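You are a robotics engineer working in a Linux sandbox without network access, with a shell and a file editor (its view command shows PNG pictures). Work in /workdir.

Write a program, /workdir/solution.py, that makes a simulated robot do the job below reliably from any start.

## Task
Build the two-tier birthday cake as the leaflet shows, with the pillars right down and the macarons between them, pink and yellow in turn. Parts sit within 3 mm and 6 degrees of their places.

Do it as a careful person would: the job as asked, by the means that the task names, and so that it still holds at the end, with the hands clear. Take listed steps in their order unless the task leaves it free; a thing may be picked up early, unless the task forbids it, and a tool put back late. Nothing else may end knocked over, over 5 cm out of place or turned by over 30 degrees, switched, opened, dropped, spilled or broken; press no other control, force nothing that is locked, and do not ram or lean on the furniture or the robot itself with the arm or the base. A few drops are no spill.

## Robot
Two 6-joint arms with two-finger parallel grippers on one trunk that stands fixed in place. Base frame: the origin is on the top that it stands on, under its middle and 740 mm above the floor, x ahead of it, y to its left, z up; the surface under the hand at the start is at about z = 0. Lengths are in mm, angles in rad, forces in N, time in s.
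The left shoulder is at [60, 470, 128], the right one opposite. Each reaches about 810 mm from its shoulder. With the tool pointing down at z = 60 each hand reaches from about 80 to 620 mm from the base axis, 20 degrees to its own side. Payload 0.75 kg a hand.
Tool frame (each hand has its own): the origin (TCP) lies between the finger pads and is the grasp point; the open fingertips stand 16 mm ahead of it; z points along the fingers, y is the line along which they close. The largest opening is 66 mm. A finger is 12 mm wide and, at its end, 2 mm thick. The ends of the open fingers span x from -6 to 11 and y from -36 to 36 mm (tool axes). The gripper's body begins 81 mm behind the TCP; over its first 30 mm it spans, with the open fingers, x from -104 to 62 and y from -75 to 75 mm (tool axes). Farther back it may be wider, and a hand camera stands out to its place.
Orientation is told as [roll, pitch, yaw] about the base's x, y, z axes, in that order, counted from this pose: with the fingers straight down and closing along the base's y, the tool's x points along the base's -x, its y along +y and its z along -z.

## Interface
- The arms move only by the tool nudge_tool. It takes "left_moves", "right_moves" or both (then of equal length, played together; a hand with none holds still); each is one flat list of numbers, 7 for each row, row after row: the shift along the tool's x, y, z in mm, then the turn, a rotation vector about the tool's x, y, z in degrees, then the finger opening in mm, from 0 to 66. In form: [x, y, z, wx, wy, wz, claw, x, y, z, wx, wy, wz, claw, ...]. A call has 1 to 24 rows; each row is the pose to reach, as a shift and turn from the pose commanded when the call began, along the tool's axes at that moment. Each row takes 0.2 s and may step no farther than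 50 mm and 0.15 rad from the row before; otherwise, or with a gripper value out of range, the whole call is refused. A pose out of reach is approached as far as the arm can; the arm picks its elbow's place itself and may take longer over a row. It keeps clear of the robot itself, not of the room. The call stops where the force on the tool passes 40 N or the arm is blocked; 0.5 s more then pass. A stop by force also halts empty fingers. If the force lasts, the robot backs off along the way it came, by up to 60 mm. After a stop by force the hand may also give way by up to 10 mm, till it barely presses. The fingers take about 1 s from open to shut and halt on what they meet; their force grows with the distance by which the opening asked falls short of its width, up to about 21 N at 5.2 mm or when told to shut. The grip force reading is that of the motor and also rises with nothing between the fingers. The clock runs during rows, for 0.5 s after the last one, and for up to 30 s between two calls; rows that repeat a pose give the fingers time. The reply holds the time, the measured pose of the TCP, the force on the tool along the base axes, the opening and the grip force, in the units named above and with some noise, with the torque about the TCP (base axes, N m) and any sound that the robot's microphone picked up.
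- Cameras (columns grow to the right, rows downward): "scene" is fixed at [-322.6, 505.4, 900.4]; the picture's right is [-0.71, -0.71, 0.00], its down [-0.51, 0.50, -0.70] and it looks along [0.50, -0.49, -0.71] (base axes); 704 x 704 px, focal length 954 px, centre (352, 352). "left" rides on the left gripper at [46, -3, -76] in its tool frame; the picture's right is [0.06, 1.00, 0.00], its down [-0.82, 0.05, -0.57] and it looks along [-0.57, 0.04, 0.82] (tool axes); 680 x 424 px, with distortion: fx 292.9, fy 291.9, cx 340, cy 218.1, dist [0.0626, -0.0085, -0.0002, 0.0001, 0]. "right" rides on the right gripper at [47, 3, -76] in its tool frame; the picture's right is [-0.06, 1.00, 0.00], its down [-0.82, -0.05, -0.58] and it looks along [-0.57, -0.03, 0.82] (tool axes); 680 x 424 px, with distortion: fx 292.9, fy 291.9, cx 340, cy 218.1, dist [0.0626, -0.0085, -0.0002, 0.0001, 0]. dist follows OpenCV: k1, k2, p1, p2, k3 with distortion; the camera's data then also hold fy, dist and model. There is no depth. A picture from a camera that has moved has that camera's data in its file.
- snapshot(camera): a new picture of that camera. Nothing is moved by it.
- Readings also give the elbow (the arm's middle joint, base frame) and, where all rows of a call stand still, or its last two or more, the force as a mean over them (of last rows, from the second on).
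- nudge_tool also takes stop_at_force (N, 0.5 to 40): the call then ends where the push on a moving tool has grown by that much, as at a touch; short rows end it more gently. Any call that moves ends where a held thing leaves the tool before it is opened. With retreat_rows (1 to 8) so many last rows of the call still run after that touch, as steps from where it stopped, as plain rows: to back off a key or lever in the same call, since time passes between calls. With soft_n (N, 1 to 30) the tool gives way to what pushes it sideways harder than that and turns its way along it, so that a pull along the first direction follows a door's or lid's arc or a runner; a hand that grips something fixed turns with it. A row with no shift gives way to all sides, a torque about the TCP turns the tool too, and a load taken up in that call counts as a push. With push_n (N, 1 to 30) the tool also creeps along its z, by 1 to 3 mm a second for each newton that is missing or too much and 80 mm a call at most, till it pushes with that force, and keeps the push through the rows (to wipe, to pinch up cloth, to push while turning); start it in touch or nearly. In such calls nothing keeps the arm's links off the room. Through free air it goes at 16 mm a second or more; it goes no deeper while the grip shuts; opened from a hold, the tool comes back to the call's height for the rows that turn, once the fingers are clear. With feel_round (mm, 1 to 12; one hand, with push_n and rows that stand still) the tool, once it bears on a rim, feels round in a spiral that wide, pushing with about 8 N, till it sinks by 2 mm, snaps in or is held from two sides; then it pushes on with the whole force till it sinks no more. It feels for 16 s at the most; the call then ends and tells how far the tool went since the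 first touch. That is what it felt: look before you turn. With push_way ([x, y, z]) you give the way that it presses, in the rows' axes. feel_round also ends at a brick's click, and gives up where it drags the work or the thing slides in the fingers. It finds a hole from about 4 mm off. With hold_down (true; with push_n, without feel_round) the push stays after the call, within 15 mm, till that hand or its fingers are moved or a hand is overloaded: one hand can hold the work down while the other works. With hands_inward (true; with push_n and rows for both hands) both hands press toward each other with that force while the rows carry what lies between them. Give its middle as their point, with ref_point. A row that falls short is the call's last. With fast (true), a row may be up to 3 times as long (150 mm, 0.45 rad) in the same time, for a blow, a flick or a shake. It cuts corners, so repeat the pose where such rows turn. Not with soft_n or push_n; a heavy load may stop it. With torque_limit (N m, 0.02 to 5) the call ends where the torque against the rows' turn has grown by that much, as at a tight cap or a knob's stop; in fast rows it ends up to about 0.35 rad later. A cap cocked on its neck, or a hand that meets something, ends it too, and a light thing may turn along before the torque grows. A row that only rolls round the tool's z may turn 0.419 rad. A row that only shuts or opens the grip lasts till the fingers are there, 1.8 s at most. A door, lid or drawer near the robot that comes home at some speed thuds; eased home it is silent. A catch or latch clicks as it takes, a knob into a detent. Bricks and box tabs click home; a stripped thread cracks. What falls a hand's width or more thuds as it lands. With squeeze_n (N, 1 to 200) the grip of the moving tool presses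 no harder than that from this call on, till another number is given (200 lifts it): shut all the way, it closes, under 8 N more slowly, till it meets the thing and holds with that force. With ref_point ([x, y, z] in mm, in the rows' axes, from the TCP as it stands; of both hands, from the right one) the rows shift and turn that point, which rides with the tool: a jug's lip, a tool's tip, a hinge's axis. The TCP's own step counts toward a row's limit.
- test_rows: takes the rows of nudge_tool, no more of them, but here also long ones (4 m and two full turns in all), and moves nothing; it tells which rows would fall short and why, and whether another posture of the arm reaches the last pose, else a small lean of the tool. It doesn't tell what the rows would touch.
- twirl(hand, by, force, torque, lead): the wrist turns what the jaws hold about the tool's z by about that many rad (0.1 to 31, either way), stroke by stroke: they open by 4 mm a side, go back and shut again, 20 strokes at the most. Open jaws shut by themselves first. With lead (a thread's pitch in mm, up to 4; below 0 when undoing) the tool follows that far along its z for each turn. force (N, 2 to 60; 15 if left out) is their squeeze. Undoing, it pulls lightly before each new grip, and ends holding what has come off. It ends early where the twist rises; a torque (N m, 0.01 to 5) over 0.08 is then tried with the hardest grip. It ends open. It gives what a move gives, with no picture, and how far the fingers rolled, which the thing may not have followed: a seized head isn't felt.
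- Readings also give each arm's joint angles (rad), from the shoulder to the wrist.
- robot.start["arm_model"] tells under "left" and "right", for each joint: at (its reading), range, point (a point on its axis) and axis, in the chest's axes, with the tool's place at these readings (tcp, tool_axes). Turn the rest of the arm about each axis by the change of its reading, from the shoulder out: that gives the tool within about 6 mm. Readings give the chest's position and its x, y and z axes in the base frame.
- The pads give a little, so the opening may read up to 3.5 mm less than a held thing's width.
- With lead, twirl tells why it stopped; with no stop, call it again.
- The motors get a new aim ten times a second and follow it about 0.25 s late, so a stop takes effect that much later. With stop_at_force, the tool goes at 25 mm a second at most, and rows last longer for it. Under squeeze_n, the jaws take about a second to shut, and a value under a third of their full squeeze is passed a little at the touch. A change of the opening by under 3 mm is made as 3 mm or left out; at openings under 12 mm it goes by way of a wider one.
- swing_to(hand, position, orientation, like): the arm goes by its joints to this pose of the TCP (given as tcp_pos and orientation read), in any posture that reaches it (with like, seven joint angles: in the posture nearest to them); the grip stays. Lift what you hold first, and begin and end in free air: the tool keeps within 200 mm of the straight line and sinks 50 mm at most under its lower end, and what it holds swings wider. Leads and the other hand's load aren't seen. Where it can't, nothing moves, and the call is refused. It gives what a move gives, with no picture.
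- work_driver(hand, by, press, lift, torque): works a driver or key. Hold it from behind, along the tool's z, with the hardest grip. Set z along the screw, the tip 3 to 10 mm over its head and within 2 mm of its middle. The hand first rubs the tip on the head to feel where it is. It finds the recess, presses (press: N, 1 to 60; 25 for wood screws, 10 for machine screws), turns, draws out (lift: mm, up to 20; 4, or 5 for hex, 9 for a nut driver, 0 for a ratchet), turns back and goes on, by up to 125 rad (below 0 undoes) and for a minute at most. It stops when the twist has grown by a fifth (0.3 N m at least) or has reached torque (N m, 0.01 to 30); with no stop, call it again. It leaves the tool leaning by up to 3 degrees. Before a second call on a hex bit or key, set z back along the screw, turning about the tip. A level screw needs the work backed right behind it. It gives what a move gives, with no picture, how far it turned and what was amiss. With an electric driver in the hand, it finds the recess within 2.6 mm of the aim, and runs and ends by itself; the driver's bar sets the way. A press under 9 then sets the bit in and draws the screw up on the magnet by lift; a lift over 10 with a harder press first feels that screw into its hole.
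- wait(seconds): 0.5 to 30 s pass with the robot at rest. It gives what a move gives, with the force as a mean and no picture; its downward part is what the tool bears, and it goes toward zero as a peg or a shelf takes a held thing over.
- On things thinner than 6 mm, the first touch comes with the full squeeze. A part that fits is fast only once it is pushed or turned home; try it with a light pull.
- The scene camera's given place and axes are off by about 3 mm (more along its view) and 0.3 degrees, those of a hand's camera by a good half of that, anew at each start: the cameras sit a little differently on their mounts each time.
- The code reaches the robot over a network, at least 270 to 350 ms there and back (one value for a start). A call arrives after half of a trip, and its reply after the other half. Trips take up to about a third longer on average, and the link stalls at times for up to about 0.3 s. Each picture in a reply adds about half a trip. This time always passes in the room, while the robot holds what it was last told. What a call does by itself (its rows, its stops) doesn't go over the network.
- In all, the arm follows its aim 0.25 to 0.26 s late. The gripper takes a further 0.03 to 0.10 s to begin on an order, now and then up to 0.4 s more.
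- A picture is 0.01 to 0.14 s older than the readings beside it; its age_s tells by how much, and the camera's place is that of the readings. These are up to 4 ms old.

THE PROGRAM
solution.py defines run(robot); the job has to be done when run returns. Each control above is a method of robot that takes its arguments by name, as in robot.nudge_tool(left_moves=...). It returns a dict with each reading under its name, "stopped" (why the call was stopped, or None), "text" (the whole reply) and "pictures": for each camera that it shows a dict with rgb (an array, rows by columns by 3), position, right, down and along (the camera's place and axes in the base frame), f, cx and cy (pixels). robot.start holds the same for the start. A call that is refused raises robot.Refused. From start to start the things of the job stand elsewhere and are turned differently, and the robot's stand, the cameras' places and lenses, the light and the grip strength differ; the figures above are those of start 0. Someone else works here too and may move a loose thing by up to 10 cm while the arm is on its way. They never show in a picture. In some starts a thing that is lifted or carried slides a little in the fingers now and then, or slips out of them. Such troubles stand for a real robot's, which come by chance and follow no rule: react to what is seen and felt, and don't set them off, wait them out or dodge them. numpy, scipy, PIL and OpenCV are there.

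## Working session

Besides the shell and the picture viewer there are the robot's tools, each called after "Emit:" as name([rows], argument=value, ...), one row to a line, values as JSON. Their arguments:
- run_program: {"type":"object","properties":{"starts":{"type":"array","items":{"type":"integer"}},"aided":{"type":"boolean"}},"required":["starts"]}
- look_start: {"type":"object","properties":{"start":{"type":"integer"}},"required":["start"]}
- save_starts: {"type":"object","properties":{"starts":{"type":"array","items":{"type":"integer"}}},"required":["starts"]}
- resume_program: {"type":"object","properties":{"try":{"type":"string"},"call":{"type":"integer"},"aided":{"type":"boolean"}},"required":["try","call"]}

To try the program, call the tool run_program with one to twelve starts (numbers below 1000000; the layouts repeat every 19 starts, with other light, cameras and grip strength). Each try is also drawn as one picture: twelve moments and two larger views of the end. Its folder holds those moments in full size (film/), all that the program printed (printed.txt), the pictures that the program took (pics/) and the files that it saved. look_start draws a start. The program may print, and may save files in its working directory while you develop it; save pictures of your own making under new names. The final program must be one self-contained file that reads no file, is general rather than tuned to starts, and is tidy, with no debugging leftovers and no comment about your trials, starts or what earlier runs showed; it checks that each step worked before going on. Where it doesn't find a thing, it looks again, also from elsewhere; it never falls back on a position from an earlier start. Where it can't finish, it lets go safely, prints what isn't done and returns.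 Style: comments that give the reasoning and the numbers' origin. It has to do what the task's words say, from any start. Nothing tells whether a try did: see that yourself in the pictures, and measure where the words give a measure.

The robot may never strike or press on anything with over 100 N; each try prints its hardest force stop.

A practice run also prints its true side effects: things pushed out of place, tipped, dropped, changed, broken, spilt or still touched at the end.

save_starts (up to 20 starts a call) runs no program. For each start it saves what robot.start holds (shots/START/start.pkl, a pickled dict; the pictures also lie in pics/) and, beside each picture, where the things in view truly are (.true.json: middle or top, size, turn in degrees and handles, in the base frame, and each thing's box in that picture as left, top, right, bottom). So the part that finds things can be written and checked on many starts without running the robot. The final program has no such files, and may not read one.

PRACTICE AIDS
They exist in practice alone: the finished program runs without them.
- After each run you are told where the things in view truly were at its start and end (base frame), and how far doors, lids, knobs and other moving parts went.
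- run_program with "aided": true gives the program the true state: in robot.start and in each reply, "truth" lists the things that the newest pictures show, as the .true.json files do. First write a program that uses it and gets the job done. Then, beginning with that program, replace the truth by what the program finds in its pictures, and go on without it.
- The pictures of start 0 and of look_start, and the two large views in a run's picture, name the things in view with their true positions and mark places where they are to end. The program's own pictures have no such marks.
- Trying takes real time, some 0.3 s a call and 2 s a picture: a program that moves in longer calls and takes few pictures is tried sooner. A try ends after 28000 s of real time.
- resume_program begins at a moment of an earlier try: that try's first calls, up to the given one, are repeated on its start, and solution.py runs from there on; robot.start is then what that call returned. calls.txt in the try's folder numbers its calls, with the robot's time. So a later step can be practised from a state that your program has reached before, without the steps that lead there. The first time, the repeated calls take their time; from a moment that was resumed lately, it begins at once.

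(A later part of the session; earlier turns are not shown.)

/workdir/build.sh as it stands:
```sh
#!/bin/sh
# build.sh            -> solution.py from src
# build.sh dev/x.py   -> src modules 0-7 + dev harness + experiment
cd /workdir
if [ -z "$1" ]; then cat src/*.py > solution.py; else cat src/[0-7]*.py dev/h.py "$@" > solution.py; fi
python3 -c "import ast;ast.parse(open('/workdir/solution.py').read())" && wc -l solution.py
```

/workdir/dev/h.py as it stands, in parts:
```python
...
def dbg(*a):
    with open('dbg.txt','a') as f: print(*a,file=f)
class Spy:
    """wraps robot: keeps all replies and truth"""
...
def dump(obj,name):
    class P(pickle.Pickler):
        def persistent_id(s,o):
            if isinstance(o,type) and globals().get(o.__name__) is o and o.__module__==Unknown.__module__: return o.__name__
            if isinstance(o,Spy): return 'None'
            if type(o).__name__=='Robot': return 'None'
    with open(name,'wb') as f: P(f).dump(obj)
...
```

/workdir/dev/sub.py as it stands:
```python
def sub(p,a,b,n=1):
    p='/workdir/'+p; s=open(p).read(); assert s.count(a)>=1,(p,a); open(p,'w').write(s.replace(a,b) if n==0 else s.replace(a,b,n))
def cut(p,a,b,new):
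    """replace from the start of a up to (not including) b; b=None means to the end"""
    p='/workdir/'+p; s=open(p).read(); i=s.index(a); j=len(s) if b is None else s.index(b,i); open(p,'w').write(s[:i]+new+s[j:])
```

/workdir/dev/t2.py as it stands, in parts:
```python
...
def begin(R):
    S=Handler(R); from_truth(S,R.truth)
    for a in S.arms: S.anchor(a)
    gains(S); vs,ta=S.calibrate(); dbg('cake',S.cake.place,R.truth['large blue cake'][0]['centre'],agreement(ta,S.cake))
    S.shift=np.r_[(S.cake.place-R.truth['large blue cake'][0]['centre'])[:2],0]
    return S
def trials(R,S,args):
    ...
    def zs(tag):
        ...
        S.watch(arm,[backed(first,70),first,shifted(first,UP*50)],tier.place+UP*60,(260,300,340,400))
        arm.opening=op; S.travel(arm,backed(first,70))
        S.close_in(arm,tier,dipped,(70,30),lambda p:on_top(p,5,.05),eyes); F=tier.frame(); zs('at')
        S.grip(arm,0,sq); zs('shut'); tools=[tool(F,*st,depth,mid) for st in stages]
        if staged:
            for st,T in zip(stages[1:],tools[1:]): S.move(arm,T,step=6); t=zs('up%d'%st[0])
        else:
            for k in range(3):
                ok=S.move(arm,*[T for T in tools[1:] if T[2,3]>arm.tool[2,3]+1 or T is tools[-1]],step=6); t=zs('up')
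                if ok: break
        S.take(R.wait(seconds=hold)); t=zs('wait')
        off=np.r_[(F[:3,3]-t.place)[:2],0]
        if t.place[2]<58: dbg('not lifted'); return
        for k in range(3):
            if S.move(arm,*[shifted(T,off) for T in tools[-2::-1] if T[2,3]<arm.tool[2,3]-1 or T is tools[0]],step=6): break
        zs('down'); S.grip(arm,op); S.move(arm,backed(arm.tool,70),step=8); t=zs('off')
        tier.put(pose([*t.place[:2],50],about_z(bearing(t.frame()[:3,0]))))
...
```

```bash
cd /workdir; for s in 1 7 8 13; do echo "== $s"; grep -v "^      fit" runs/025_start$s/dbg.txt | sed 's/np.float64//g' | cut -c1-200; done
```

```text
== 1
table left [143.49 138.69 120.37] 656
table right [125.51 119.84 100.84] 811
cake [304.27  63.02  -0.  ] [299.0, 59.0, 35.0] 0.9286768322675848
CAL call 32
--- 1 16 7.75 28 5 0
at       t 77.1 gap 28.1 gf 0.0 squash 0.002 (0.86) tip r 54.6 z 2.5 dip 20.1 [356.0, -193.0, 69.0] tilt 0.3 Fz 2.0 
shut     t 80.8 gap 10.7 gf 5.6 squash 0.066 (0.81) tip r 52.1 z 4.9 dip 20.0 [356.0, -193.0, 70.0] tilt 0.0 Fz 1.4 
up       t 86.2 gap 11.4 gf 7.2 squash 0.182 (0.85) tip r 50.8 z 8.7 dip 0.9 [356.0, -196.0, 100.0] tilt 3.4 Fz -1.6 
wait     t 103.0 gap 11.4 gf 8.1 squash 0.183 (0.85) tip r 51.1 z 8.7 dip 0.7 [357.0, -197.0, 100.0] tilt 3.3 Fz -2.8 
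down     t 108.4 gap 9.6 gf 3.5 squash 0.075 (0.81) tip r 48.5 z 3.5 dip 20.0 [355.0, -193.0, 71.0] tilt 0.4 Fz -2.9 
off      t 113.5 gap 27.5 gf 0.1 squash 0.001 (0.86) tip r 118.3 z 25.9 dip 20.1 [355.0, -190.0, 69.0] tilt 0.1 Fz -1.0 
--- 1 16 7.75 28 5 1
at       t 124.4 gap 27.5 gf 0.1 squash 0.002 (0.86) tip r 55.4 z 3.0 dip 20.0 [355.0, -190.0, 69.0] tilt 0.1 Fz 0.8 
shut     t 127.3 gap 12.0 gf 4.5 squash 0.042 (0.85) tip r 53.8 z 4.1 dip 20.1 [355.0, -191.0, 70.0] tilt 0.1 Fz 0.7 
up6      t 130.0 gap 9.7 gf 7.1 squash 0.112 (0.78) tip r 52.2 z 6.5 dip 17.6 [355.0, -191.0, 72.0] tilt 2.8 Fz -0.5 
up12     t 132.8 gap 9.8 gf 7.3 squash 0.157 (0.84) tip r 50.6 z 6.5 dip 13.3 [356.0, -194.0, 73.0] tilt 6.2 Fz -1.1 
up18     t 135.6 gap 10.3 gf 8.8 squash 0.182 (0.86) tip r 50.5 z 8.0 dip 9.4 [356.0, -195.0, 75.0] tilt 8.9 Fz -1.3 
up26     t 138.4 gap 10.4 gf 8.2 squash 0.187 (0.85) tip r 50.3 z 8.2 dip 5.4 [357.0, -195.0, 88.0] tilt 5.4 Fz -2.7 
up40     t 141.4 gap 10.4 gf 8.2 squash 0.190 (0.83) tip r 50.3 z 8.2 dip 0.4 [356.0, -195.0, 108.0] tilt 0.4 Fz -1.8 
wait     t 157.9 gap 10.4 gf 7.9 squash 0.190 (0.85) tip r 50.0 z 8.6 dip 0.2 [358.0, -196.0, 108.0] tilt 0.2 Fz -2.9 
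down     t 163.4 gap 8.9 gf 5.0 squash 0.110 (0.77) tip r 47.8 z 3.6 dip 20.0 [354.0, -191.0, 72.0] tilt 1.2 Fz -2.5 
off      t 168.7 gap 27.8 gf 0.3 squash -0.000 (0.86) tip r 118.1 z 28.6 dip 19.8 [356.0, -188.0, 69.0] tilt 0.1 Fz -1.2 
== 7
table left [119.38 107.71  89.42] 577
table right [119.59 112.52  92.84] 675
cake [251.45  65.38  -0.  ] [243.0, 63.0, 35.0] 0.9621702339472374
CAL call 33
--- 1 16 7.75 28 5 0
at       t 74.6 gap 28.0 gf 0.0 squash -0.001 (0.83) tip r 55.9 z 1.0 dip 20.0 [329.0, -174.0, 69.0] tilt 0.0 Fz 1.0 
shut     t 78.2 gap 10.4 gf 3.8 squash 0.112 (0.83) tip r 52.8 z 3.5 dip 19.7 [329.0, -175.0, 71.0] tilt -2.1 Fz 2.9 
up       t 83.5 gap 16.4 gf 7.3 squash 0.206 (0.83) tip r 55.7 z 7.8 dip 0.6 [330.0, -173.0, 85.0] tilt 21.1 Fz -1.7 
wait     t 99.9 gap 16.4 gf 6.6 squash 0.203 (0.82) tip r 55.9 z 8.5 dip 0.3 [331.0, -173.0, 85.0] tilt 21.0 Fz -1.2 
down     t 105.1 gap 11.0 gf 5.0 squash 0.144 (0.79) tip r 51.4 z 2.8 dip 20.0 [324.0, -172.0, 73.0] tilt -1.3 Fz 0.0 
off      t 110.2 gap 28.0 gf 0.1 squash 0.016 (0.82) tip r 116.4 z 26.3 dip 19.9 [327.0, -170.0, 69.0] tilt -0.0 Fz -1.2 
--- 1 16 7.75 28 5 1
at       t 122.1 gap 28.0 gf 0.0 squash 0.018 (0.83) tip r 55.5 z 4.4 dip 20.0 [327.0, -170.0, 69.0] tilt -0.2 Fz -2.1 
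shut     t 125.5 gap 11.2 gf 3.1 squash 0.085 (0.82) tip r 55.0 z 4.6 dip 20.2 [328.0, -170.0, 70.0] tilt 0.5 Fz -0.3 
up6      t 128.0 gap 10.6 gf 5.1 squash 0.111 (0.83) tip r 53.4 z 5.9 dip 17.1 [329.0, -169.0, 71.0] tilt 2.4 Fz -0.2 
up12     t 130.5 gap 10.4 gf 3.7 squash 0.131 (0.82) tip r 51.4 z 6.7 dip 13.2 [330.0, -172.0, 73.0] tilt 6.0 Fz 0.2 
up18     t 133.2 gap 11.0 gf 5.1 squash 0.164 (0.83) tip r 51.3 z 8.0 dip 9.2 [330.0, -172.0, 75.0] tilt 9.2 Fz -1.8 
up26     t 135.8 gap 12.4 gf 6.8 squash 0.182 (0.81) tip r 52.0 z 8.1 dip 5.5 [330.0, -171.0, 81.0] tilt 11.1 Fz -3.1 
up40     t 138.6 gap 12.4 gf 7.2 squash 0.197 (0.84) tip r 52.2 z 6.6 dip 0.1 [330.0, -172.0, 102.0] tilt 6.5 Fz -2.7 
wait     t 155.0 gap 12.4 gf 7.1 squash 0.193 (0.86) tip r 52.2 z 7.5 dip -0.1 [331.0, -172.0, 101.0] tilt 6.3 Fz -2.2 
down     t 160.2 gap 10.6 gf 5.0 squash 0.160 (0.81) tip r 49.8 z 4.0 dip 19.7 [323.0, -173.0, 73.0] tilt -0.5 Fz 1.0 
off      t 165.3 gap 27.6 gf 0.0 squash 0.026 (0.83) tip r 112.5 z 26.8 dip 19.8 [326.0, -176.0, 69.0] tilt -0.1 Fz -0.7 
== 8
table left [130.9  120.05 102.38] 748
table right [135.56 123.22 106.43] 718
cake [315.8   -0.15  -0.  ] [310.0, 0.0, 35.0] 0.9431093673369298
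CAL call 33
--- 1 16 7.75 28 5 0
at       t 81.8 gap 27.9 gf 0.0 squash -0.002 (0.80) tip r 55.7 z 0.8 dip 20.3 [329.0, -261.0, 69.0] tilt 0.2 Fz 1.2 
shut     t 84.8 gap 10.3 gf 11.6 squash 0.275 (0.34) tip r 50.4 z -4.6 dip 19.9 [329.0, -263.0, 73.0] tilt 3.5 Fz 4.2 
up       t 90.3 gap 11.4 gf 7.1 squash 0.193 (0.80) tip r 51.6 z 9.7 dip 0.9 [330.0, -264.0, 100.0] tilt 4.6 Fz -2.1 
wait     t 106.9 gap 11.4 gf 7.5 squash 0.192 (0.80) tip r 51.5 z 9.6 dip 0.8 [332.0, -264.0, 100.0] tilt 4.6 Fz -2.6 
down     t 112.1 gap 9.2 gf 5.0 squash 0.156 (0.53) tip r 46.9 z 1.8 dip 20.3 [326.0, -263.0, 71.0] tilt 2.3 Fz -2.1 
off      t 117.3 gap 28.2 gf 0.0 squash 0.010 (0.81) tip r 116.3 z 26.9 dip 20.1 [327.0, -260.0, 69.0] tilt 0.0 Fz -1.7 
--- 1 16 7.75 28 5 1
at       t 128.1 gap 28.2 gf 0.0 squash 0.010 (0.77) tip r 54.8 z 0.4 dip 20.3 [327.0, -260.0, 69.0] tilt 0.2 Fz 1.3 
shut     t 131.8 gap 8.6 gf 4.4 squash 0.197 (0.47) tip r 50.0 z 2.1 dip 19.9 [325.0, -262.0, 72.0] tilt 0.1 Fz 2.7 
up6      t 134.4 gap 8.8 gf 6.5 squash 0.150 (0.60) tip r 49.7 z 6.6 dip 17.2 [325.0, -262.0, 73.0] tilt 3.1 Fz 0.1 
up12     t 137.3 gap 9.0 gf 6.5 squash 0.169 (0.68) tip r 48.1 z 7.2 dip 13.4 [326.0, -265.0, 74.0] tilt 6.6 Fz 0.0 
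up18     t 140.0 gap 9.9 gf 7.4 squash 0.204 (0.72) tip r 49.6 z 9.0 dip 9.2 [327.0, -265.0, 75.0] tilt 9.5 Fz -1.3 
up26     t 142.8 gap 9.9 gf 7.2 squash 0.205 (0.76) tip r 49.7 z 9.2 dip 5.2 [327.0, -265.0, 87.0] tilt 6.0 Fz -1.7 
up40     t 145.8 gap 9.9 gf 8.0 squash 0.206 (0.78) tip r 49.7 z 9.2 dip 0.2 [326.0, -265.0, 106.0] tilt 1.1 Fz -0.7 
wait     t 162.3 gap 9.9 gf 7.3 squash 0.201 (0.79) tip r 49.7 z 9.3 dip 0.1 [326.0, -264.0, 106.0] tilt 1.0 Fz -2.5 
down     t 167.8 gap 9.9 gf 6.4 squash 0.267 (0.54) tip r 48.2 z -0.2 dip 19.6 [322.0, -258.0, 73.0] tilt 1.3 Fz 2.2 
off      t 174.1 gap 28.6 gf 0.0 squash 0.033 (0.76) tip r 116.1 z 17.5 dip 19.6 [323.0, -255.0, 72.0] tilt 4.1 Fz -1.7 
== 13
table left [88.12 78.35 63.97] 832
table right [119.86 114.37  98.94] 725
cake [327.37 -30.23  -0.  ] [318.0, -31.0, 35.0] 0.9529003470500743
CAL call 34
--- 1 16 7.75 28 5 0
at       t 83.7 gap 28.1 gf 0.0 squash -0.000 (0.82) tip r 55.1 z 1.7 dip 19.9 [381.0, -314.0, 69.0] tilt 0.2 Fz 0.1 
shut     t 86.6 gap 11.7 gf 5.0 squash 0.050 (0.81) tip r 52.7 z 3.6 dip 19.6 [381.0, -315.0, 70.0] tilt -0.2 Fz 3.1 
up       t 92.0 gap 17.6 gf 5.4 squash 0.186 (0.83) tip r 56.1 z 8.5 dip 0.8 [381.0, -313.0, 81.0] tilt 22.3 Fz -1.5 
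wait     t 108.6 gap 17.6 gf 4.9 squash 0.170 (0.83) tip r 56.3 z 9.8 dip 0.7 [382.0, -314.0, 81.0] tilt 22.5 Fz -2.7 
down     t 113.8 gap 10.1 gf 3.8 squash 0.141 (0.79) tip r 52.1 z 1.4 dip 19.7 [380.0, -311.0, 78.0] tilt -3.3 Fz 2.5 
off      t 119.7 gap 27.7 gf 0.1 squash -0.005 (0.82) tip r 107.5 z 26.5 dip 19.6 [380.0, -320.0, 69.0] tilt 0.2 Fz -2.5 
--- 1 16 7.75 28 5 1
at       t 131.5 gap 27.7 gf 0.1 squash -0.005 (0.83) tip r 54.4 z 1.1 dip 20.1 [380.0, -320.0, 69.0] tilt 0.1 Fz -1.1 
shut     t 134.3 gap 12.1 gf 3.3 squash 0.030 (0.85) tip r 53.6 z 2.8 dip 20.1 [380.0, -320.0, 70.0] tilt 0.2 Fz -0.6 
up6      t 136.8 gap 10.1 gf 4.0 squash 0.087 (0.80) tip r 51.1 z 5.2 dip 17.4 [381.0, -323.0, 72.0] tilt 2.7 Fz -0.1 
up12     t 139.6 gap 10.1 gf 4.1 squash 0.120 (0.86) tip r 49.3 z 6.3 dip 12.8 [381.0, -325.0, 74.0] tilt 6.9 Fz 0.1 
up18     t 142.4 gap 10.9 gf 6.6 squash 0.149 (0.85) tip r 49.6 z 7.7 dip 9.5 [381.0, -324.0, 75.0] tilt 9.8 Fz -1.4 
up26     t 145.2 gap 11.7 gf 7.2 squash 0.175 (0.81) tip r 50.1 z 7.7 dip 5.2 [380.0, -323.0, 84.0] tilt 8.5 Fz -1.7 
up40     t 148.2 gap 11.7 gf 7.5 squash 0.178 (0.85) tip r 50.3 z 8.2 dip 0.3 [382.0, -324.0, 104.0] tilt 3.8 Fz -2.7 
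wait     t 164.8 gap 11.7 gf 7.4 squash 0.180 (0.83) tip r 50.5 z 7.8 dip 0.2 [383.0, -325.0, 105.0] tilt 3.9 Fz -2.7 
down     t 170.2 gap 10.5 gf 5.0 squash 0.110 (0.83) tip r 47.4 z 2.7 dip 19.9 [374.0, -320.0, 74.0] tilt 0.1 Fz 1.7 
off      t 175.2 gap 27.7 gf 0.0 squash -0.005 (0.84) tip r 111.5 z 26.3 dip 20.0 [376.0, -322.0, 69.0] tilt 0.1 Fz -1.8 
```

```bash
cd /workdir
cat > dev/e11.py <<'E'
def run(robot):
    R=Spy(robot)
    try:
        S=begin(R); S.things=[t for t in S.things if t not in S.macarons]; dump(S,'cal.pkl'); dbg('CAL call',R.n)
        A=((0,7),(8,7),(30,7))
        trials(R,S,[(1,30.5,26.6,62,5.5,A,1,20),(1,30.5,26.6,62,4.5,A,1,20),(1,30.5,26.6,62,3.5,A,1,20)])
    except Exception: dbg(traceback.format_exc()[-900:])
E
./build.sh dev/w.py dev/t2.py dev/e11.py
```

```text
1725 solution.py
```

Emit:
run_program(starts=[1,7,13], aided=true)

```text
start 1: the program ran to its end; ended at 112 s after 53 calls; force stops 0; side effects: none; picture: runs/026_start1/film.png
truly, at the start (base frame, mm): large blue cake middle [299.0, 59.0, 35.0], turned -92.0 degrees; white cake pillar middle [221.0, 380.0, 59.0], turned -100.0 degrees; white cake pillar middle [213.0, 336.0, 59.0], turned -100.0 degrees; white cake pillar middle [205.0, 291.0, 59.0], turned -100.0 degrees; white cake pillar middle [197.0, 247.0, 59.0], turned -100.0 degrees; pink macaron middle [351.0, -106.0, 11.0], turned -82.0 degrees; yellow macaron middle [178.0, -178.0, 11.0], turned -75.0 degrees; pink macaron middle [144.0, -273.0, 11.0], turned -129.0 degrees; yellow macaron middle [207.0, -266.0, 11.0], turned -84.0 degrees; small white cake middle [356.0, -193.0, 69.0], turned -102.0 degrees; red candle middle [337.0, 411.0, 45.0], turned -69.0 degrees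; red candle middle [352.0, 373.0, 45.0], turned -69.0 degrees; red candle middle [380.0, 298.0, 45.0], turned -69.0 degrees; red candle middle [394.0, 261.0, 45.0], turned -69.0 degrees; gold star topper middle [440.0, 256.0, 6.0], turned -166.0 degrees; steel riser ring middle [356.0, -193.0, 25.0], turned -102.0 degrees
truly, at the end (base frame, mm): large blue cake middle [299.0, 59.0, 35.0], turned -92.0 degrees; white cake pillar middle [221.0, 380.0, 59.0], turned -100.0 degrees; white cake pillar middle [213.0, 336.0, 59.0], turned -100.0 degrees; white cake pillar middle [205.0, 291.0, 59.0], turned -100.0 degrees; white cake pillar middle [197.0, 247.0, 59.0], turned -100.0 degrees; pink macaron middle [353.0, -112.0, 11.0], turned -86.0 degrees; yellow macaron middle [178.0, -178.0, 11.0], turned -75.0 degrees; pink macaron middle [144.0, -273.0, 11.0], turned -129.0 degrees; yellow macaron middle [207.0, -266.0, 11.0], turned -84.0 degrees; small white cake middle [357.0, -112.0, 49.0], turned -92.0 degrees; red candle middle [337.0, 411.0, 45.0], turned -69.0 degrees; red candle middle [352.0, 373.0, 45.0], turned -69.0 degrees; red candle middle [380.0, 298.0, 45.0], turned -69.0 degrees; red candle middle [394.0, 261.0, 45.0], turned -69.0 degrees; gold star topper middle [440.0, 256.0, 6.0], turned -166.0 degrees; steel riser ring middle [356.0, -194.0, 25.0], turned -102.0 degrees

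start 7: the program ran to its end; ended at 108 s after 51 calls; force stops 0; side effects: none; picture: runs/026_start7/film.png
truly, at the start (base frame, mm): large blue cake middle [243.0, 63.0, 35.0], turned -94.0 degrees; white cake pillar middle [182.0, 365.0, 59.0], turned -74.0 degrees; white cake pillar middle [194.0, 321.0, 59.0], turned -74.0 degrees; white cake pillar middle [206.0, 278.0, 59.0], turned -74.0 degrees; white cake pillar middle [218.0, 235.0, 59.0], turned -74.0 degrees; pink macaron middle [146.0, -119.0, 11.0], turned -65.0 degrees; yellow macaron middle [210.0, -155.0, 11.0], turned -82.0 degrees; pink macaron middle [260.0, -353.0, 11.0], turned -49.0 degrees; yellow macaron middle [146.0, -215.0, 11.0], turned -157.0 degrees; small white cake middle [329.0, -174.0, 69.0], turned -70.0 degrees; red candle middle [337.0, 417.0, 45.0], turned -95.0 degrees; red candle middle [334.0, 377.0, 45.0], turned -95.0 degrees; red candle middle [327.0, 297.0, 45.0], turned -95.0 degrees; red candle middle [323.0, 257.0, 45.0], turned -95.0 degrees; gold star topper middle [429.0, 378.0, 6.0], turned -177.0 degrees; candle block middle [330.0, 337.0, 13.0], turned -95.0 degrees
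truly, at the end (base frame, mm): large blue cake middle [243.0, 63.0, 35.0], turned -94.0 degrees; white cake pillar middle [182.0, 365.0, 59.0], turned -74.0 degrees; white cake pillar middle [194.0, 321.0, 59.0], turned -74.0 degrees; white cake pillar middle [206.0, 278.0, 59.0], turned -74.0 degrees; white cake pillar middle [218.0, 235.0, 59.0], turned -74.0 degrees; pink macaron middle [146.0, -119.0, 11.0], turned -65.0 degrees; yellow macaron middle [210.0, -155.0, 11.0], turned -82.0 degrees; pink macaron middle [260.0, -353.0, 11.0], turned -49.0 degrees; yellow macaron middle [146.0, -215.0, 11.0], turned -157.0 degrees; small white cake middle [314.0, -108.0, 55.0], turned -75.0 degrees; red candle middle [337.0, 417.0, 45.0], turned -95.0 degrees; red candle middle [334.0, 377.0, 45.0], turned -95.0 degrees; red candle middle [327.0, 297.0, 45.0], turned -95.0 degrees; red candle middle [323.0, 257.0, 45.0], turned -95.0 degrees; gold star topper middle [429.0, 378.0, 6.0], turned -177.0 degrees; steel riser ring middle [329.0, -175.0, 25.0], turned -70.0 degrees

start 13: the program ran to its end; ended at 116 s after 53 calls; force stops 0; side effects: none; picture: runs/026_start13/film.png
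truly, at the start (base frame, mm): large blue cake middle [318.0, -31.0, 35.0], turned -88.0 degrees; white cake pillar middle [307.0, 279.0, 59.0], turned -90.0 degrees; white cake pillar middle [306.0, 234.0, 59.0], turned -90.0 degrees; white cake pillar middle [306.0, 189.0, 59.0], turned -90.0 degrees; white cake pillar middle [306.0, 144.0, 59.0], turned -90.0 degrees; pink macaron middle [150.0, -185.0, 11.0], turned 150.0 degrees; yellow macaron middle [265.0, -228.0, 11.0], turned -77.0 degrees; pink macaron middle [181.0, -407.0, 11.0], turned -93.0 degrees; yellow macaron middle [171.0, -331.0, 11.0], turned -119.0 degrees; small white cake middle [381.0, -314.0, 69.0], turned -97.0 degrees; red candle middle [495.0, 287.0, 45.0], turned -107.0 degrees; red candle middle [483.0, 249.0, 45.0], turned -107.0 degrees; red candle middle [459.0, 173.0, 45.0], turned -107.0 degrees; red candle middle [448.0, 134.0, 45.0], turned -107.0 degrees; gold star topper middle [127.0, 231.0, 6.0], turned 136.0 degrees; steel riser ring middle [381.0, -314.0, 25.0], turned -97.0 degrees
truly, at the end (base frame, mm): large blue cake middle [318.0, -31.0, 35.0], turned -88.0 degrees; white cake pillar middle [307.0, 279.0, 59.0], turned -90.0 degrees; white cake pillar middle [306.0, 234.0, 59.0], turned -90.0 degrees; white cake pillar middle [306.0, 189.0, 59.0], turned -90.0 degrees; white cake pillar middle [306.0, 144.0, 59.0], turned -90.0 degrees; pink macaron middle [150.0, -185.0, 11.0], turned 150.0 degrees; pink macaron middle [181.0, -407.0, 11.0], turned -93.0 degrees; yellow macaron middle [171.0, -331.0, 11.0], turned -119.0 degrees; small white cake middle [402.0, -250.0, 55.0], turned -102.0 degrees; red candle middle [495.0, 287.0, 45.0], turned -107.0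 degrees; red candle middle [483.0, 249.0, 45.0], turned -107.0 degrees; red candle middle [459.0, 173.0, 45.0], turned -107.0 degrees; red candle middle [448.0, 134.0, 45.0], turned -107.0 degrees; gold star topper middle [127.0, 231.0, 6.0], turned 136.0 degrees; steel riser ring middle [381.0, -314.0, 25.0], turned -97.0 degrees; lid middle [690.0, -600.0, 93.0], turned -102.0 degrees
```

```bash
cd /workdir; for s in 1 7 13; do echo "== $s"; grep -v "^      fit" runs/026_start$s/dbg.txt | sed 's/np.float64//g' | cut -c1-200; done
```

```text
== 1
table left [142.94 138.24 120.42] 662
table right [125.08 119.5  100.6 ] 801
cake [303.84  62.61  -0.  ] [299.0, 59.0, 35.0] 0.9324790537210449
CAL call 32
--- 1 30.5 26.6 62 5.5 1
at       t 80.9 gap 62.0 gf 0.1 squash 0.000 (0.82) tip r 39.5 z 22.8 dip 7.1 [356.0, -193.0, 69.0] tilt 0.2 Fz 1.2 
shut     t 84.2 gap 42.0 gf 3.6 squash 0.112 (0.85) tip r 39.6 z 22.0 dip 7.0 [356.0, -192.0, 67.0] tilt 1.4 Fz 0.4 
up8      t 86.6 gap 40.3 gf 3.7 squash 0.126 (0.84) tip r 40.9 z 21.5 dip 7.3 [355.0, -192.0, 71.0] tilt 6.7 Fz -3.1 
up30     t 89.8 gap 22.3 gf 0.1 squash 0.014 (0.78) tip r 131.1 z 11.8 dip 7.2 [357.0, -112.0, 49.0] tilt 25.9 Fz -0.5 stopped in row 6 (right hand): the held thing left the tool;
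wait     t 111.4 gap 0.0 gf 9.8 squash 0.018 (0.76) tip r 130.9 z 12.1 dip 7.2 [357.0, -112.0, 49.0] tilt 25.9 Fz 0.5 
not lifted
== 7
table left [119.38 107.71  89.42] 577
table right [119.64 112.19  92.94] 677
cake [251.16  65.33  -0.  ] [243.0, 63.0, 35.0] 0.961786600496278
CAL call 32
--- 1 30.5 26.6 62 5.5 1
at       t 78.1 gap 62.0 gf 0.2 squash 0.002 (0.78) tip r 40.8 z 22.2 dip 7.2 [329.0, -174.0, 69.0] tilt -0.1 Fz -2.0 
shut     t 80.7 gap 43.4 gf 3.2 squash 0.113 (0.79) tip r 39.9 z 22.2 dip 7.4 [328.0, -173.0, 67.0] tilt 1.1 Fz -1.0 
up8      t 82.9 gap 40.8 gf 4.0 squash 0.116 (0.82) tip r 41.0 z 22.1 dip 7.3 [328.0, -172.0, 69.0] tilt 4.3 Fz -1.8 
up30     t 86.2 gap 21.2 gf 0.1 squash 0.009 (0.79) tip r 114.4 z 0.2 dip 6.7 [313.0, -108.0, 57.0] tilt 31.2 Fz 0.9 stopped in row 6 (right hand): the held thing left the tool;
wait     t 107.6 gap 0.6 gf 0.0 squash 0.014 (0.76) tip r 114.0 z -0.8 dip 6.7 [314.0, -108.0, 55.0] tilt 32.2 Fz -0.2 
not lifted
== 13
table left [87.94 78.12 63.73] 821
table right [119.19 114.    98.46] 730
cake [327.79 -30.33  -0.  ] [318.0, -31.0, 35.0] 0.9588497768963807
CAL call 34
--- 1 30.5 26.6 62 5.5 1
at       t 84.8 gap 62.0 gf 0.0 squash -0.002 (0.80) tip r 39.7 z 22.8 dip 6.8 [381.0, -314.0, 69.0] tilt 0.2 Fz -0.1 
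shut     t 87.8 gap 42.9 gf 3.2 squash 0.130 (0.81) tip r 40.1 z 21.3 dip 7.0 [381.0, -314.0, 67.0] tilt 0.9 Fz 0.2 
up8      t 90.2 gap 40.2 gf 3.6 squash 0.120 (0.82) tip r 41.9 z 21.8 dip 7.3 [381.0, -313.0, 70.0] tilt 6.9 Fz -2.9 
up30     t 93.4 gap 20.7 gf 0.0 squash -0.007 (0.77) tip r 116.0 z 1.4 dip 7.1 [402.0, -250.0, 55.0] tilt 31.8 Fz -1.8 stopped in row 5 (right hand): the held thing left the tool;
wait     t 115.0 gap 0.0 gf 0.1 squash -0.005 (0.76) tip r 116.0 z 1.2 dip 6.9 [402.0, -250.0, 55.0] tilt 31.8 Fz 0.2 
not lifted
```

```bash
cd /workdir
python3 - <<'E'
import sys; sys.path.insert(0,'dev')
from sub import *
sub('dev/t2.py',"or T is tools[-1]],step=6); t=zs('up')","or T is tools[-1]],step=3); t=zs('up')")
E
cat > dev/e11.py <<'E'
def run(robot):
    R=Spy(robot)
    try:
        S=begin(R); S.things=[t for t in S.things if t not in S.macarons]; dump(S,'cal.pkl'); dbg('CAL call',R.n)
        A=((0,20),(6,17),(12,13),(18,9),(26,5),(40,0))
        trials(R,S,[(1,19.5,7.75,27,5,A,0,25),(1,19.5,7.75,27,6,A,0,25),(1,19.5,7.75,27,7,A,0,25)])
    except Exception: dbg(traceback.format_exc()[-900:])
E
./build.sh dev/w.py dev/t2.py dev/e11.py
```

```text
1725 solution.py
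```

Emit:
run_program(starts=[7,8,13,14], aided=true)

```text
start 7: the program ran to its end; ended at 186 s after 79 calls; force stops 0; side effects: tc upper broken; picture: runs/027_start7/film.png
truly, at the start (base frame, mm): large blue cake middle [243.0, 63.0, 35.0], turned -94.0 degrees; white cake pillar middle [182.0, 365.0, 59.0], turned -74.0 degrees; white cake pillar middle [194.0, 321.0, 59.0], turned -74.0 degrees; white cake pillar middle [206.0, 278.0, 59.0], turned -74.0 degrees; white cake pillar middle [218.0, 235.0, 59.0], turned -74.0 degrees; pink macaron middle [146.0, -119.0, 11.0], turned -65.0 degrees; yellow macaron middle [210.0, -155.0, 11.0], turned -82.0 degrees; pink macaron middle [260.0, -353.0, 11.0], turned -49.0 degrees; yellow macaron middle [146.0, -215.0, 11.0], turned -157.0 degrees; small white cake middle [329.0, -174.0, 69.0], turned -70.0 degrees; red candle middle [337.0, 417.0, 45.0], turned -95.0 degrees; red candle middle [334.0, 377.0, 45.0], turned -95.0 degrees; red candle middle [327.0, 297.0, 45.0], turned -95.0 degrees; red candle middle [323.0, 257.0, 45.0], turned -95.0 degrees; gold star topper middle [429.0, 378.0, 6.0], turned -177.0 degrees; candle block middle [330.0, 337.0, 13.0], turned -95.0 degrees
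truly, at the end (base frame, mm): large blue cake middle [243.0, 63.0, 35.0], turned -94.0 degrees; white cake pillar middle [182.0, 365.0, 59.0], turned -74.0 degrees; white cake pillar middle [194.0, 321.0, 59.0], turned -74.0 degrees; white cake pillar middle [206.0, 278.0, 59.0], turned -74.0 degrees; white cake pillar middle [218.0, 235.0, 59.0], turned -74.0 degrees; pink macaron middle [146.0, -119.0, 11.0], turned -65.0 degrees; yellow macaron middle [210.0, -155.0, 11.0], turned -82.0 degrees; pink macaron middle [260.0, -353.0, 11.0], turned -49.0 degrees; yellow macaron middle [146.0, -215.0, 11.0], turned -157.0 degrees; small white cake middle [323.0, -179.0, 73.0], turned -71.0 degrees; red candle middle [337.0, 417.0, 45.0], turned -95.0 degrees; red candle middle [334.0, 377.0, 45.0], turned -95.0 degrees; red candle middle [327.0, 297.0, 45.0], turned -95.0 degrees; red candle middle [323.0, 257.0, 45.0], turned -95.0 degrees; gold star topper middle [429.0, 378.0, 6.0], turned -177.0 degrees; steel riser ring middle [331.0, -178.0, 25.0], turned -69.0 degrees

start 8: the program ran to its end; ended at 133 s after 57 calls; force stops 0; side effects: tc upper broken; picture: runs/027_start8/film.png
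truly, at the start (base frame, mm): large blue cake middle [310.0, 0.0, 35.0], turned -90.0 degrees; white cake pillar middle [169.0, 345.0, 59.0], turned -92.0 degrees; white cake pillar middle [168.0, 300.0, 59.0], turned -92.0 degrees; white cake pillar middle [166.0, 255.0, 59.0], turned -92.0 degrees; white cake pillar middle [164.0, 210.0, 59.0], turned -92.0 degrees; pink macaron middle [122.0, -129.0, 11.0], turned -169.0 degrees; yellow macaron middle [159.0, -238.0, 11.0], turned -95.0 degrees; pink macaron middle [119.0, -348.0, 11.0], turned -79.0 degrees; yellow macaron middle [210.0, -335.0, 11.0], turned -124.0 degrees; small white cake middle [329.0, -261.0, 69.0], turned -113.0 degrees; red candle middle [393.0, 324.0, 45.0], turned -117.0 degrees; red candle middle [375.0, 288.0, 45.0], turned -117.0 degrees; red candle middle [339.0, 217.0, 45.0], turned -117.0 degrees; red candle middle [321.0, 181.0, 45.0], turned -117.0 degrees; gold star topper middle [268.0, 311.0, 6.0], turned 163.0 degrees; candle block middle [357.0, 252.0, 13.0], turned -117.0 degrees
truly, at the end (base frame, mm): large blue cake middle [310.0, 0.0, 35.0], turned -90.0 degrees; white cake pillar middle [166.0, 255.0, 59.0], turned -92.0 degrees; pink macaron middle [122.0, -129.0, 11.0], turned -169.0 degrees; yellow macaron middle [159.0, -238.0, 11.0], turned -95.0 degrees; pink macaron middle [119.0, -348.0, 11.0], turned -79.0 degrees; yellow macaron middle [210.0, -335.0, 11.0], turned -124.0 degrees; small white cake middle [322.0, -247.0, 72.0], turned -114.0 degrees; red candle middle [393.0, 324.0, 45.0], turned -117.0 degrees; red candle middle [375.0, 288.0, 45.0], turned -117.0 degrees; red candle middle [339.0, 217.0, 45.0], turned -117.0 degrees; red candle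 middle [321.0, 181.0, 45.0], turned -117.0 degrees; gold star topper middle [268.0, 311.0, 6.0], turned 163.0 degrees; steel riser ring middle [328.0, -261.0, 25.0], turned -112.0 degrees; lid middle [640.0, -550.0, 93.0], turned -102.0 degrees; honey jar middle [640.0, -550.0, 48.0], turned -102.0 degrees

start 13: the program ran to its end; ended at 134 s after 57 calls; force stops 0; side effects: tc upper broken; picture: runs/027_start13/film.png
truly, at the start (base frame, mm): large blue cake middle [318.0, -31.0, 35.0], turned -88.0 degrees; white cake pillar middle [307.0, 279.0, 59.0], turned -90.0 degrees; white cake pillar middle [306.0, 234.0, 59.0], turned -90.0 degrees; white cake pillar middle [306.0, 189.0, 59.0], turned -90.0 degrees; white cake pillar middle [306.0, 144.0, 59.0], turned -90.0 degrees; pink macaron middle [150.0, -185.0, 11.0], turned 150.0 degrees; yellow macaron middle [265.0, -228.0, 11.0], turned -77.0 degrees; pink macaron middle [181.0, -407.0, 11.0], turned -93.0 degrees; yellow macaron middle [171.0, -331.0, 11.0], turned -119.0 degrees; small white cake middle [381.0, -314.0, 69.0], turned -97.0 degrees; red candle middle [495.0, 287.0, 45.0], turned -107.0 degrees; red candle middle [483.0, 249.0, 45.0], turned -107.0 degrees; red candle middle [459.0, 173.0, 45.0], turned -107.0 degrees; red candle middle [448.0, 134.0, 45.0], turned -107.0 degrees; gold star topper middle [127.0, 231.0, 6.0], turned 136.0 degrees; steel riser ring middle [381.0, -314.0, 25.0], turned -97.0 degrees
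truly, at the end (base frame, mm): large blue cake middle [318.0, -31.0, 35.0], turned -88.0 degrees; white cake pillar middle [307.0, 279.0, 59.0], turned -90.0 degrees; white cake pillar middle [306.0, 234.0, 59.0], turned -90.0 degrees; white cake pillar middle [306.0, 189.0, 59.0], turned -90.0 degrees; white cake pillar middle [306.0, 144.0, 59.0], turned -90.0 degrees; pink macaron middle [150.0, -185.0, 11.0], turned 150.0 degrees; pink macaron middle [181.0, -407.0, 11.0], turned -93.0 degrees; yellow macaron middle [171.0, -331.0, 11.0], turned -119.0 degrees; small white cake middle [380.0, -310.0, 70.0], turned -95.0 degrees; red candle middle [495.0, 287.0, 45.0], turned -107.0 degrees; red candle middle [483.0, 249.0, 45.0], turned -107.0 degrees; red candle middle [459.0, 173.0, 45.0], turned -107.0 degrees; red candle middle [448.0, 134.0, 45.0], turned -107.0 degrees; gold star topper middle [127.0, 231.0, 6.0], turned 136.0 degrees; steel riser ring middle [380.0, -314.0, 25.0], turned -97.0 degrees; lid middle [690.0, -600.0, 93.0], turned -102.0 degrees

start 14: the program ran to its end; ended at 77 s after 39 calls; force stops 0; side effects: none; picture: runs/027_start14/film.png
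truly, at the start (base frame, mm): large blue cake middle [203.0, -37.0, 35.0], turned -95.0 degrees; white cake pillar middle [157.0, 299.0, 59.0], turned -115.0 degrees; white cake pillar middle [138.0, 258.0, 59.0], turned -115.0 degrees; white cake pillar middle [119.0, 217.0, 59.0], turned -115.0 degrees; white cake pillar middle [100.0, 176.0, 59.0], turned -115.0 degrees; pink macaron middle [-1.0, -113.0, 11.0], turned 38.0 degrees; yellow macaron middle [219.0, -240.0, 11.0], turned -93.0 degrees; pink macaron middle [139.0, -298.0, 11.0], turned -95.0 degrees; yellow macaron middle [62.0, -284.0, 11.0], turned 136.0 degrees; small white cake middle [253.0, -330.0, 69.0], turned -114.0 degrees; red candle middle [255.0, 308.0, 45.0], turned -81.0 degrees; red candle middle [261.0, 269.0, 45.0], turned -75.0 degrees; red candle middle [274.0, 189.0, 45.0], turned -81.0 degrees; red candle middle [280.0, 150.0, 45.0], turned -81.0 degrees; gold star topper middle [342.0, 265.0, 6.0], turned -38.0 degrees; cake leaflet middle [479.0, 13.0, 133.0], turned -98.0 degrees
truly, at the end (base frame, mm): large blue cake middle [203.0, -37.0, 35.0], turned -95.0 degrees; white cake pillar middle [157.0, 299.0, 59.0], turned -115.0 degrees; white cake pillar middle [138.0, 258.0, 59.0], turned -115.0 degrees; white cake pillar middle [119.0, 217.0, 59.0], turned -115.0 degrees; white cake pillar middle [100.0, 176.0, 59.0], turned -115.0 degrees; pink macaron middle [-1.0, -113.0, 11.0], turned 38.0 degrees; yellow macaron middle [219.0, -240.0, 11.0], turned -93.0 degrees; pink macaron middle [139.0, -298.0, 11.0], turned -95.0 degrees; yellow macaron middle [62.0, -284.0, 11.0], turned 136.0 degrees; small white cake middle [253.0, -330.0, 69.0], turned -114.0 degrees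; red candle middle [255.0, 308.0, 45.0], turned -81.0 degrees; red candle middle [261.0, 269.0, 45.0], turned -75.0 degrees; red candle middle [274.0, 189.0, 45.0], turned -81.0 degrees; red candle middle [280.0, 150.0, 45.0], turned -81.0 degrees; gold star topper middle [342.0, 265.0, 6.0], turned -38.0 degrees; steel riser ring middle [253.0, -330.0, 25.0], turned -114.0 degrees
```

```bash
cd /workdir; for s in 7 8 13 14; do echo "== $s"; grep -v "^      fit" runs/027_start$s/dbg.txt | sed 's/np.float64//g' | cut -c1-200; done
```

```text
== 7
table left [119.24 107.6   89.09] 574
table right [119.46 112.69  93.09] 682
cake [251.46  65.39  -0.  ] [243.0, 63.0, 35.0] 0.9622454048683556
CAL call 32
--- 1 19.5 7.75 27 5 0
at       t 76.6 gap 27.0 gf 0.1 squash -0.000 (0.82) tip r 52.0 z 1.3 dip 19.9 [329.0, -174.0, 69.0] tilt -0.0 Fz -0.3 
shut     t 79.7 gap 10.4 gf 2.9 squash 0.067 (0.82) tip r 48.5 z 3.1 dip 19.9 [329.0, -174.0, 70.0] tilt -0.8 Fz 0.4 
up       t 88.9 gap 10.8 gf 6.6 squash 0.190 (0.84) tip r 48.1 z 6.0 dip 1.0 [333.0, -176.0, 105.0] tilt 2.5 Fz -2.3 
wait     t 115.3 gap 10.8 gf 6.7 squash 0.175 (0.84) tip r 47.9 z 7.1 dip 0.7 [334.0, -177.0, 105.0] tilt 2.1 Fz -2.1 
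down     t 120.4 gap 10.6 gf 6.0 squash 0.128 (0.72) tip r 46.4 z 2.8 dip 19.6 [324.0, -175.0, 74.0] tilt -0.4 Fz 2.0 
off      t 125.2 gap 27.4 gf 0.1 squash 0.010 (0.83) tip r 109.9 z 26.0 dip 20.2 [327.0, -175.0, 69.0] tilt -0.1 Fz -1.4 
--- 1 19.5 7.75 27 6 0
at       t 137.0 gap 27.4 gf 0.1 squash 0.011 (0.81) tip r 52.2 z 2.4 dip 20.1 [326.0, -174.0, 69.0] tilt -0.2 Fz -1.2 
shut     t 139.6 gap 11.0 gf 4.5 squash 0.064 (0.83) tip r 51.2 z 3.1 dip 20.0 [326.0, -174.0, 70.0] tilt -0.1 Fz -0.8 
up       t 149.0 gap 10.6 gf 7.7 squash 0.251 (0.77) tip r 47.2 z 8.7 dip 0.8 [329.0, -176.0, 102.0] tilt 5.7 Fz -1.3 
wait     t 175.4 gap 10.6 gf 7.6 squash 0.252 (0.77) tip r 47.7 z 8.5 dip 0.6 [331.0, -177.0, 102.0] tilt 5.6 Fz -1.9 
down     t 180.4 gap 8.2 gf 6.3 squash 0.205 (0.75) tip r 45.6 z 5.0 dip 19.7 [321.0, -174.0, 75.0] tilt -0.3 Fz 2.5 
off      t 185.2 gap 27.2 gf 0.1 squash 0.084 (0.83) tip r 105.8 z 18.5 dip 20.1 [323.0, -179.0, 73.0] tilt 2.0 Fz -1.5 
== 8
table left [130.88 120.01 102.45] 748
table right [135.52 123.11 106.53] 718
cake [315.96  -0.24  -0.  ] [310.0, 0.0, 35.0] 0.9435721295387635
CAL call 34
--- 1 19.5 7.75 27 5 0
at       t 82.3 gap 27.1 gf 0.1 squash 0.003 (0.79) tip r 52.6 z -0.1 dip 19.9 [329.0, -261.0, 69.0] tilt 0.2 Fz 1.4 
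shut     t 85.2 gap 10.1 gf 4.7 squash 0.095 (0.72) tip r 49.4 z 3.1 dip 19.8 [329.0, -262.0, 71.0] tilt -1.4 Fz 2.9 
up       t 94.7 gap 6.8 gf 11.6 squash 0.417 (0.32) tip r 46.4 z 2.8 dip 0.5 [329.0, -267.0, 114.0] tilt 1.1 Fz -2.0 
wait     t 121.3 gap 6.8 gf 11.1 squash 0.162 (0.31) tip r 44.4 z -1.0 dip 0.3 [331.0, -268.0, 114.0] tilt 3.5 Fz -2.4 
down     t 126.7 gap 6.8 gf 7.0 squash 0.294 (0.59) tip r 44.8 z 6.1 dip 19.4 [320.0, -252.0, 72.0] tilt 2.6 Fz 4.1 
off      t 132.7 gap 26.8 gf 0.1 squash 0.124 (0.60) tip r 116.1 z 22.5 dip 19.2 [322.0, -247.0, 72.0] tilt 3.4 Fz -1.6 
== 13
table left [88.12 78.24 64.2 ] 831
table right [119.89 114.31  98.9 ] 721
cake [327.68 -30.28  -0.  ] [318.0, -31.0, 35.0] 0.9508928571428571
CAL call 34
--- 1 19.5 7.75 27 5 0
at       t 83.6 gap 26.9 gf 0.0 squash 0.001 (0.85) tip r 52.9 z -0.1 dip 20.0 [381.0, -314.0, 69.0] tilt 0.2 Fz 0.9 
shut     t 86.6 gap 10.5 gf 4.7 squash 0.085 (0.79) tip r 49.4 z 1.5 dip 19.6 [381.0, -316.0, 71.0] tilt -2.1 Fz 1.8 
up       t 96.1 gap 11.3 gf 6.8 squash 0.188 (0.83) tip r 48.5 z 7.0 dip 0.8 [383.0, -317.0, 103.0] tilt 3.8 Fz -3.1 
wait     t 122.6 gap 11.3 gf 6.4 squash 0.191 (0.83) tip r 48.9 z 6.8 dip 0.6 [383.0, -319.0, 104.0] tilt 3.6 Fz -3.1 
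down     t 127.8 gap 7.8 gf 10.1 squash 0.162 (0.75) tip r 45.6 z 3.2 dip 19.8 [378.0, -314.0, 71.0] tilt 0.7 Fz -0.9 
off      t 133.0 gap 27.3 gf 0.1 squash 0.043 (0.84) tip r 116.8 z 26.2 dip 20.3 [380.0, -310.0, 70.0] tilt -0.2 Fz -1.1 
== 14
table left [107.82  97.1   81.4 ] 616
table right [101.59  92.76  80.1 ] 487
cake [206.64 -32.83  -0.  ] [203.0, -37.0, 35.0] 0.9306102362204725
CAL call 34
--- 1 19.5 7.75 27 5 0
Traceback (most recent call last):
  File "solution.py", line 1724, in run
    trials(R,S,[(1,19.5,7.75,27,5,A,0,25),(1,19.5,7.75,27,6,A,0,25),(1,19.5,7.75,27,7,A,0,25)])
    ~~~~~~^^^^^^^^^^^^^^^^^^^^^^^^^^^^^^^^^^^^^^^^^^^^^^^^^^^^^^^^^^^^^^^^^^^^^^^^^^^^^^^^^^^^^
  File "solution.py", line 1702, in trials
    arm.opening=op; S.travel(arm,backed(first,70))
                    ~~~~~~~~^^^^^^^^^^^^^^^^^^^^^^
  File "solution.py", line 1057, in travel
    raise Trouble(f"the {arm.side} arm was held up on its way")
<run_path>.Trouble: the right arm was held up on its way
```

```bash
cd /workdir; ls runs/027_start13 runs/022*; cat runs/027_start13/printed.txt | tail -5; tail -30 runs/027_start13/calls.txt | cut -c1-200; for r in 019 020 021 022 023 024; do echo $r; tail -3 runs/${r}_start3/printed.txt | cut -c1-300; done
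```

```text
runs/022_start3:
calls.txt
dbg.txt
fail.pkl
film
film.png
fit001.jpg
fit002.jpg
fit003.jpg
fit004.jpg
fit005.jpg
fit006.jpg
fit007.jpg
fit008.jpg
fit009.jpg
fit010.jpg
fit011.jpg
fit012.jpg
fit013.jpg
fit014.jpg
fit015.jpg
fit016.jpg
fit017.jpg
fit018.jpg
fit019.jpg
pics
printed.txt
solution.py
st08.pkl
st09.pkl
st10.pkl

runs/027_start13:
cal.pkl
calls.txt
dbg.txt
film
film.png
fit001.jpg
fit002.jpg
fit003.jpg
fit004.jpg
pics
printed.txt
solution.py
28 54.4 s nudge_tool
29 57.4 s nudge_tool
30 57.8 s snapshot
31 59.9 s nudge_tool
32 60.3 s snapshot
33 63.6 s nudge_tool
34 64.0 s snapshot
35 68.3 s nudge_tool
36 72.6 s nudge_tool
37 76.4 s nudge_tool
38 77.4 s nudge_tool
39 77.8 s snapshot
40 78.3 s snapshot
41 80.3 s nudge_tool
42 80.7 s snapshot
43 81.2 s snapshot
44 83.6 s nudge_tool
45 84.0 s snapshot
46 86.6 s nudge_tool
47 87.0 s snapshot
48 91.8 s nudge_tool
49 96.1 s nudge_tool
50 96.4 s snapshot
51 122.6 s wait
52 122.9 s snapshot
53 127.8 s nudge_tool
54 128.1 s snapshot
55 129.9 s nudge_tool
56 133.0 s nudge_tool
57 133.4 s snapshot
019
020
021
022
023
024
```

View /workdir/runs/027_start13/film.png

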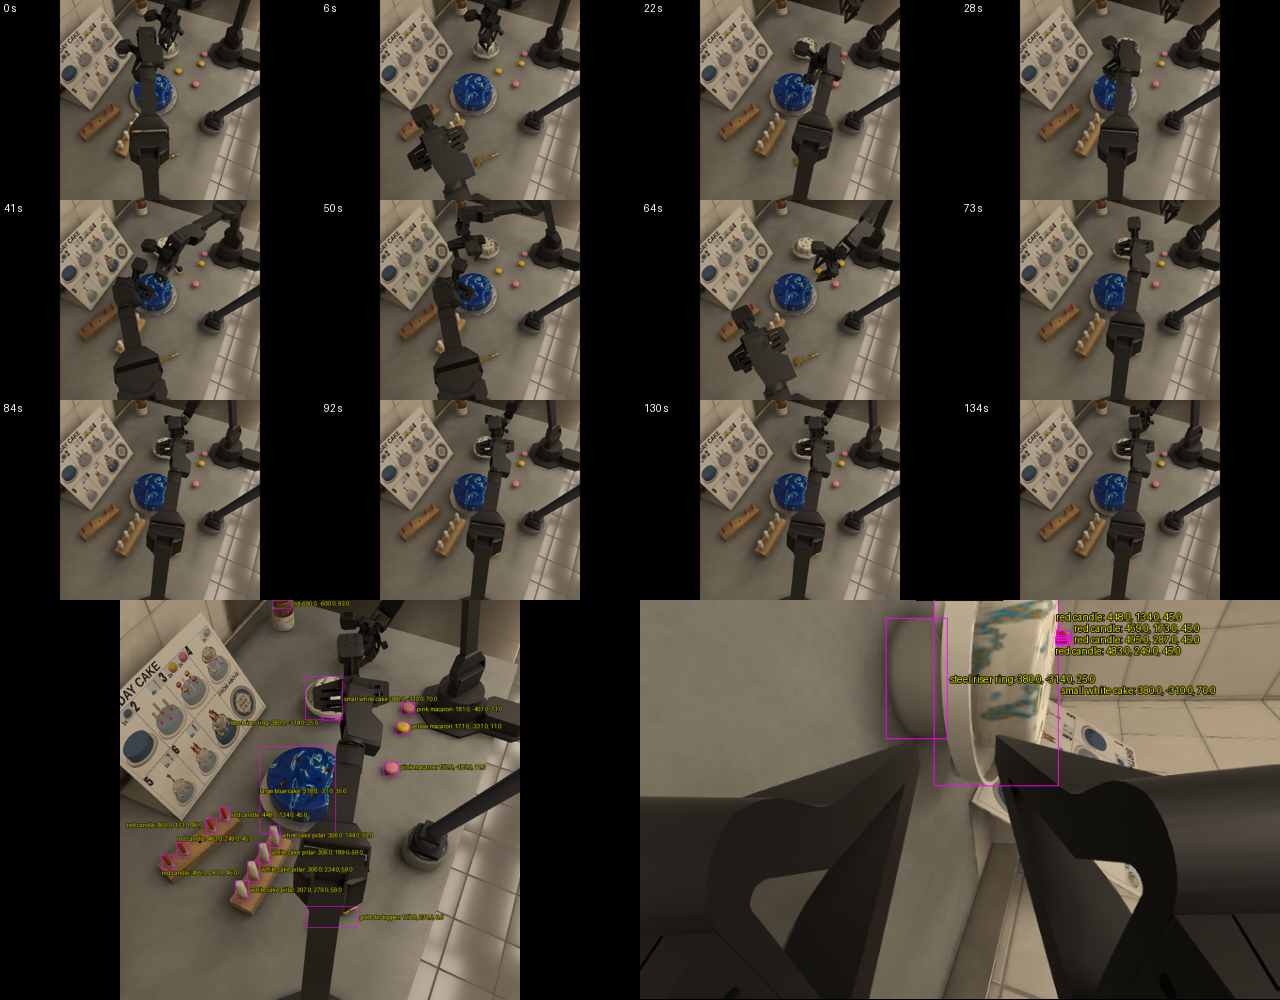

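```bash
cd /workdir; ls runs/027_start13/pics | grep png | tail -12; python3 - <<'E'
import cv2,glob,numpy as np
fs=sorted(glob.glob('runs/027_start13/pics/*left.png'))[-6:]
print(fs)
ims=[cv2.resize(cv2.imread(f)[0:260,200:500],None,fx=2,fy=2,interpolation=cv2.INTER_CUBIC) for f in fs]
cv2.imwrite('v/a.jpg',np.vstack([np.hstack(ims[:3]),np.hstack(ims[3:])]),[1,92])
E
```

```text
040_right.png
043_right.png
049_right.png
051_left.png
053_right.png
054_left.png
057_left.png
059_left.png
063_left.png
066_left.png
068_left.png
072_left.png
['runs/027_start13/pics/057_left.png', 'runs/027_start13/pics/059_left.png', 'runs/027_start13/pics/063_left.png', 'runs/027_start13/pics/066_left.png', 'runs/027_start13/pics/068_left.png', 'runs/027_start13/pics/072_left.png']
```

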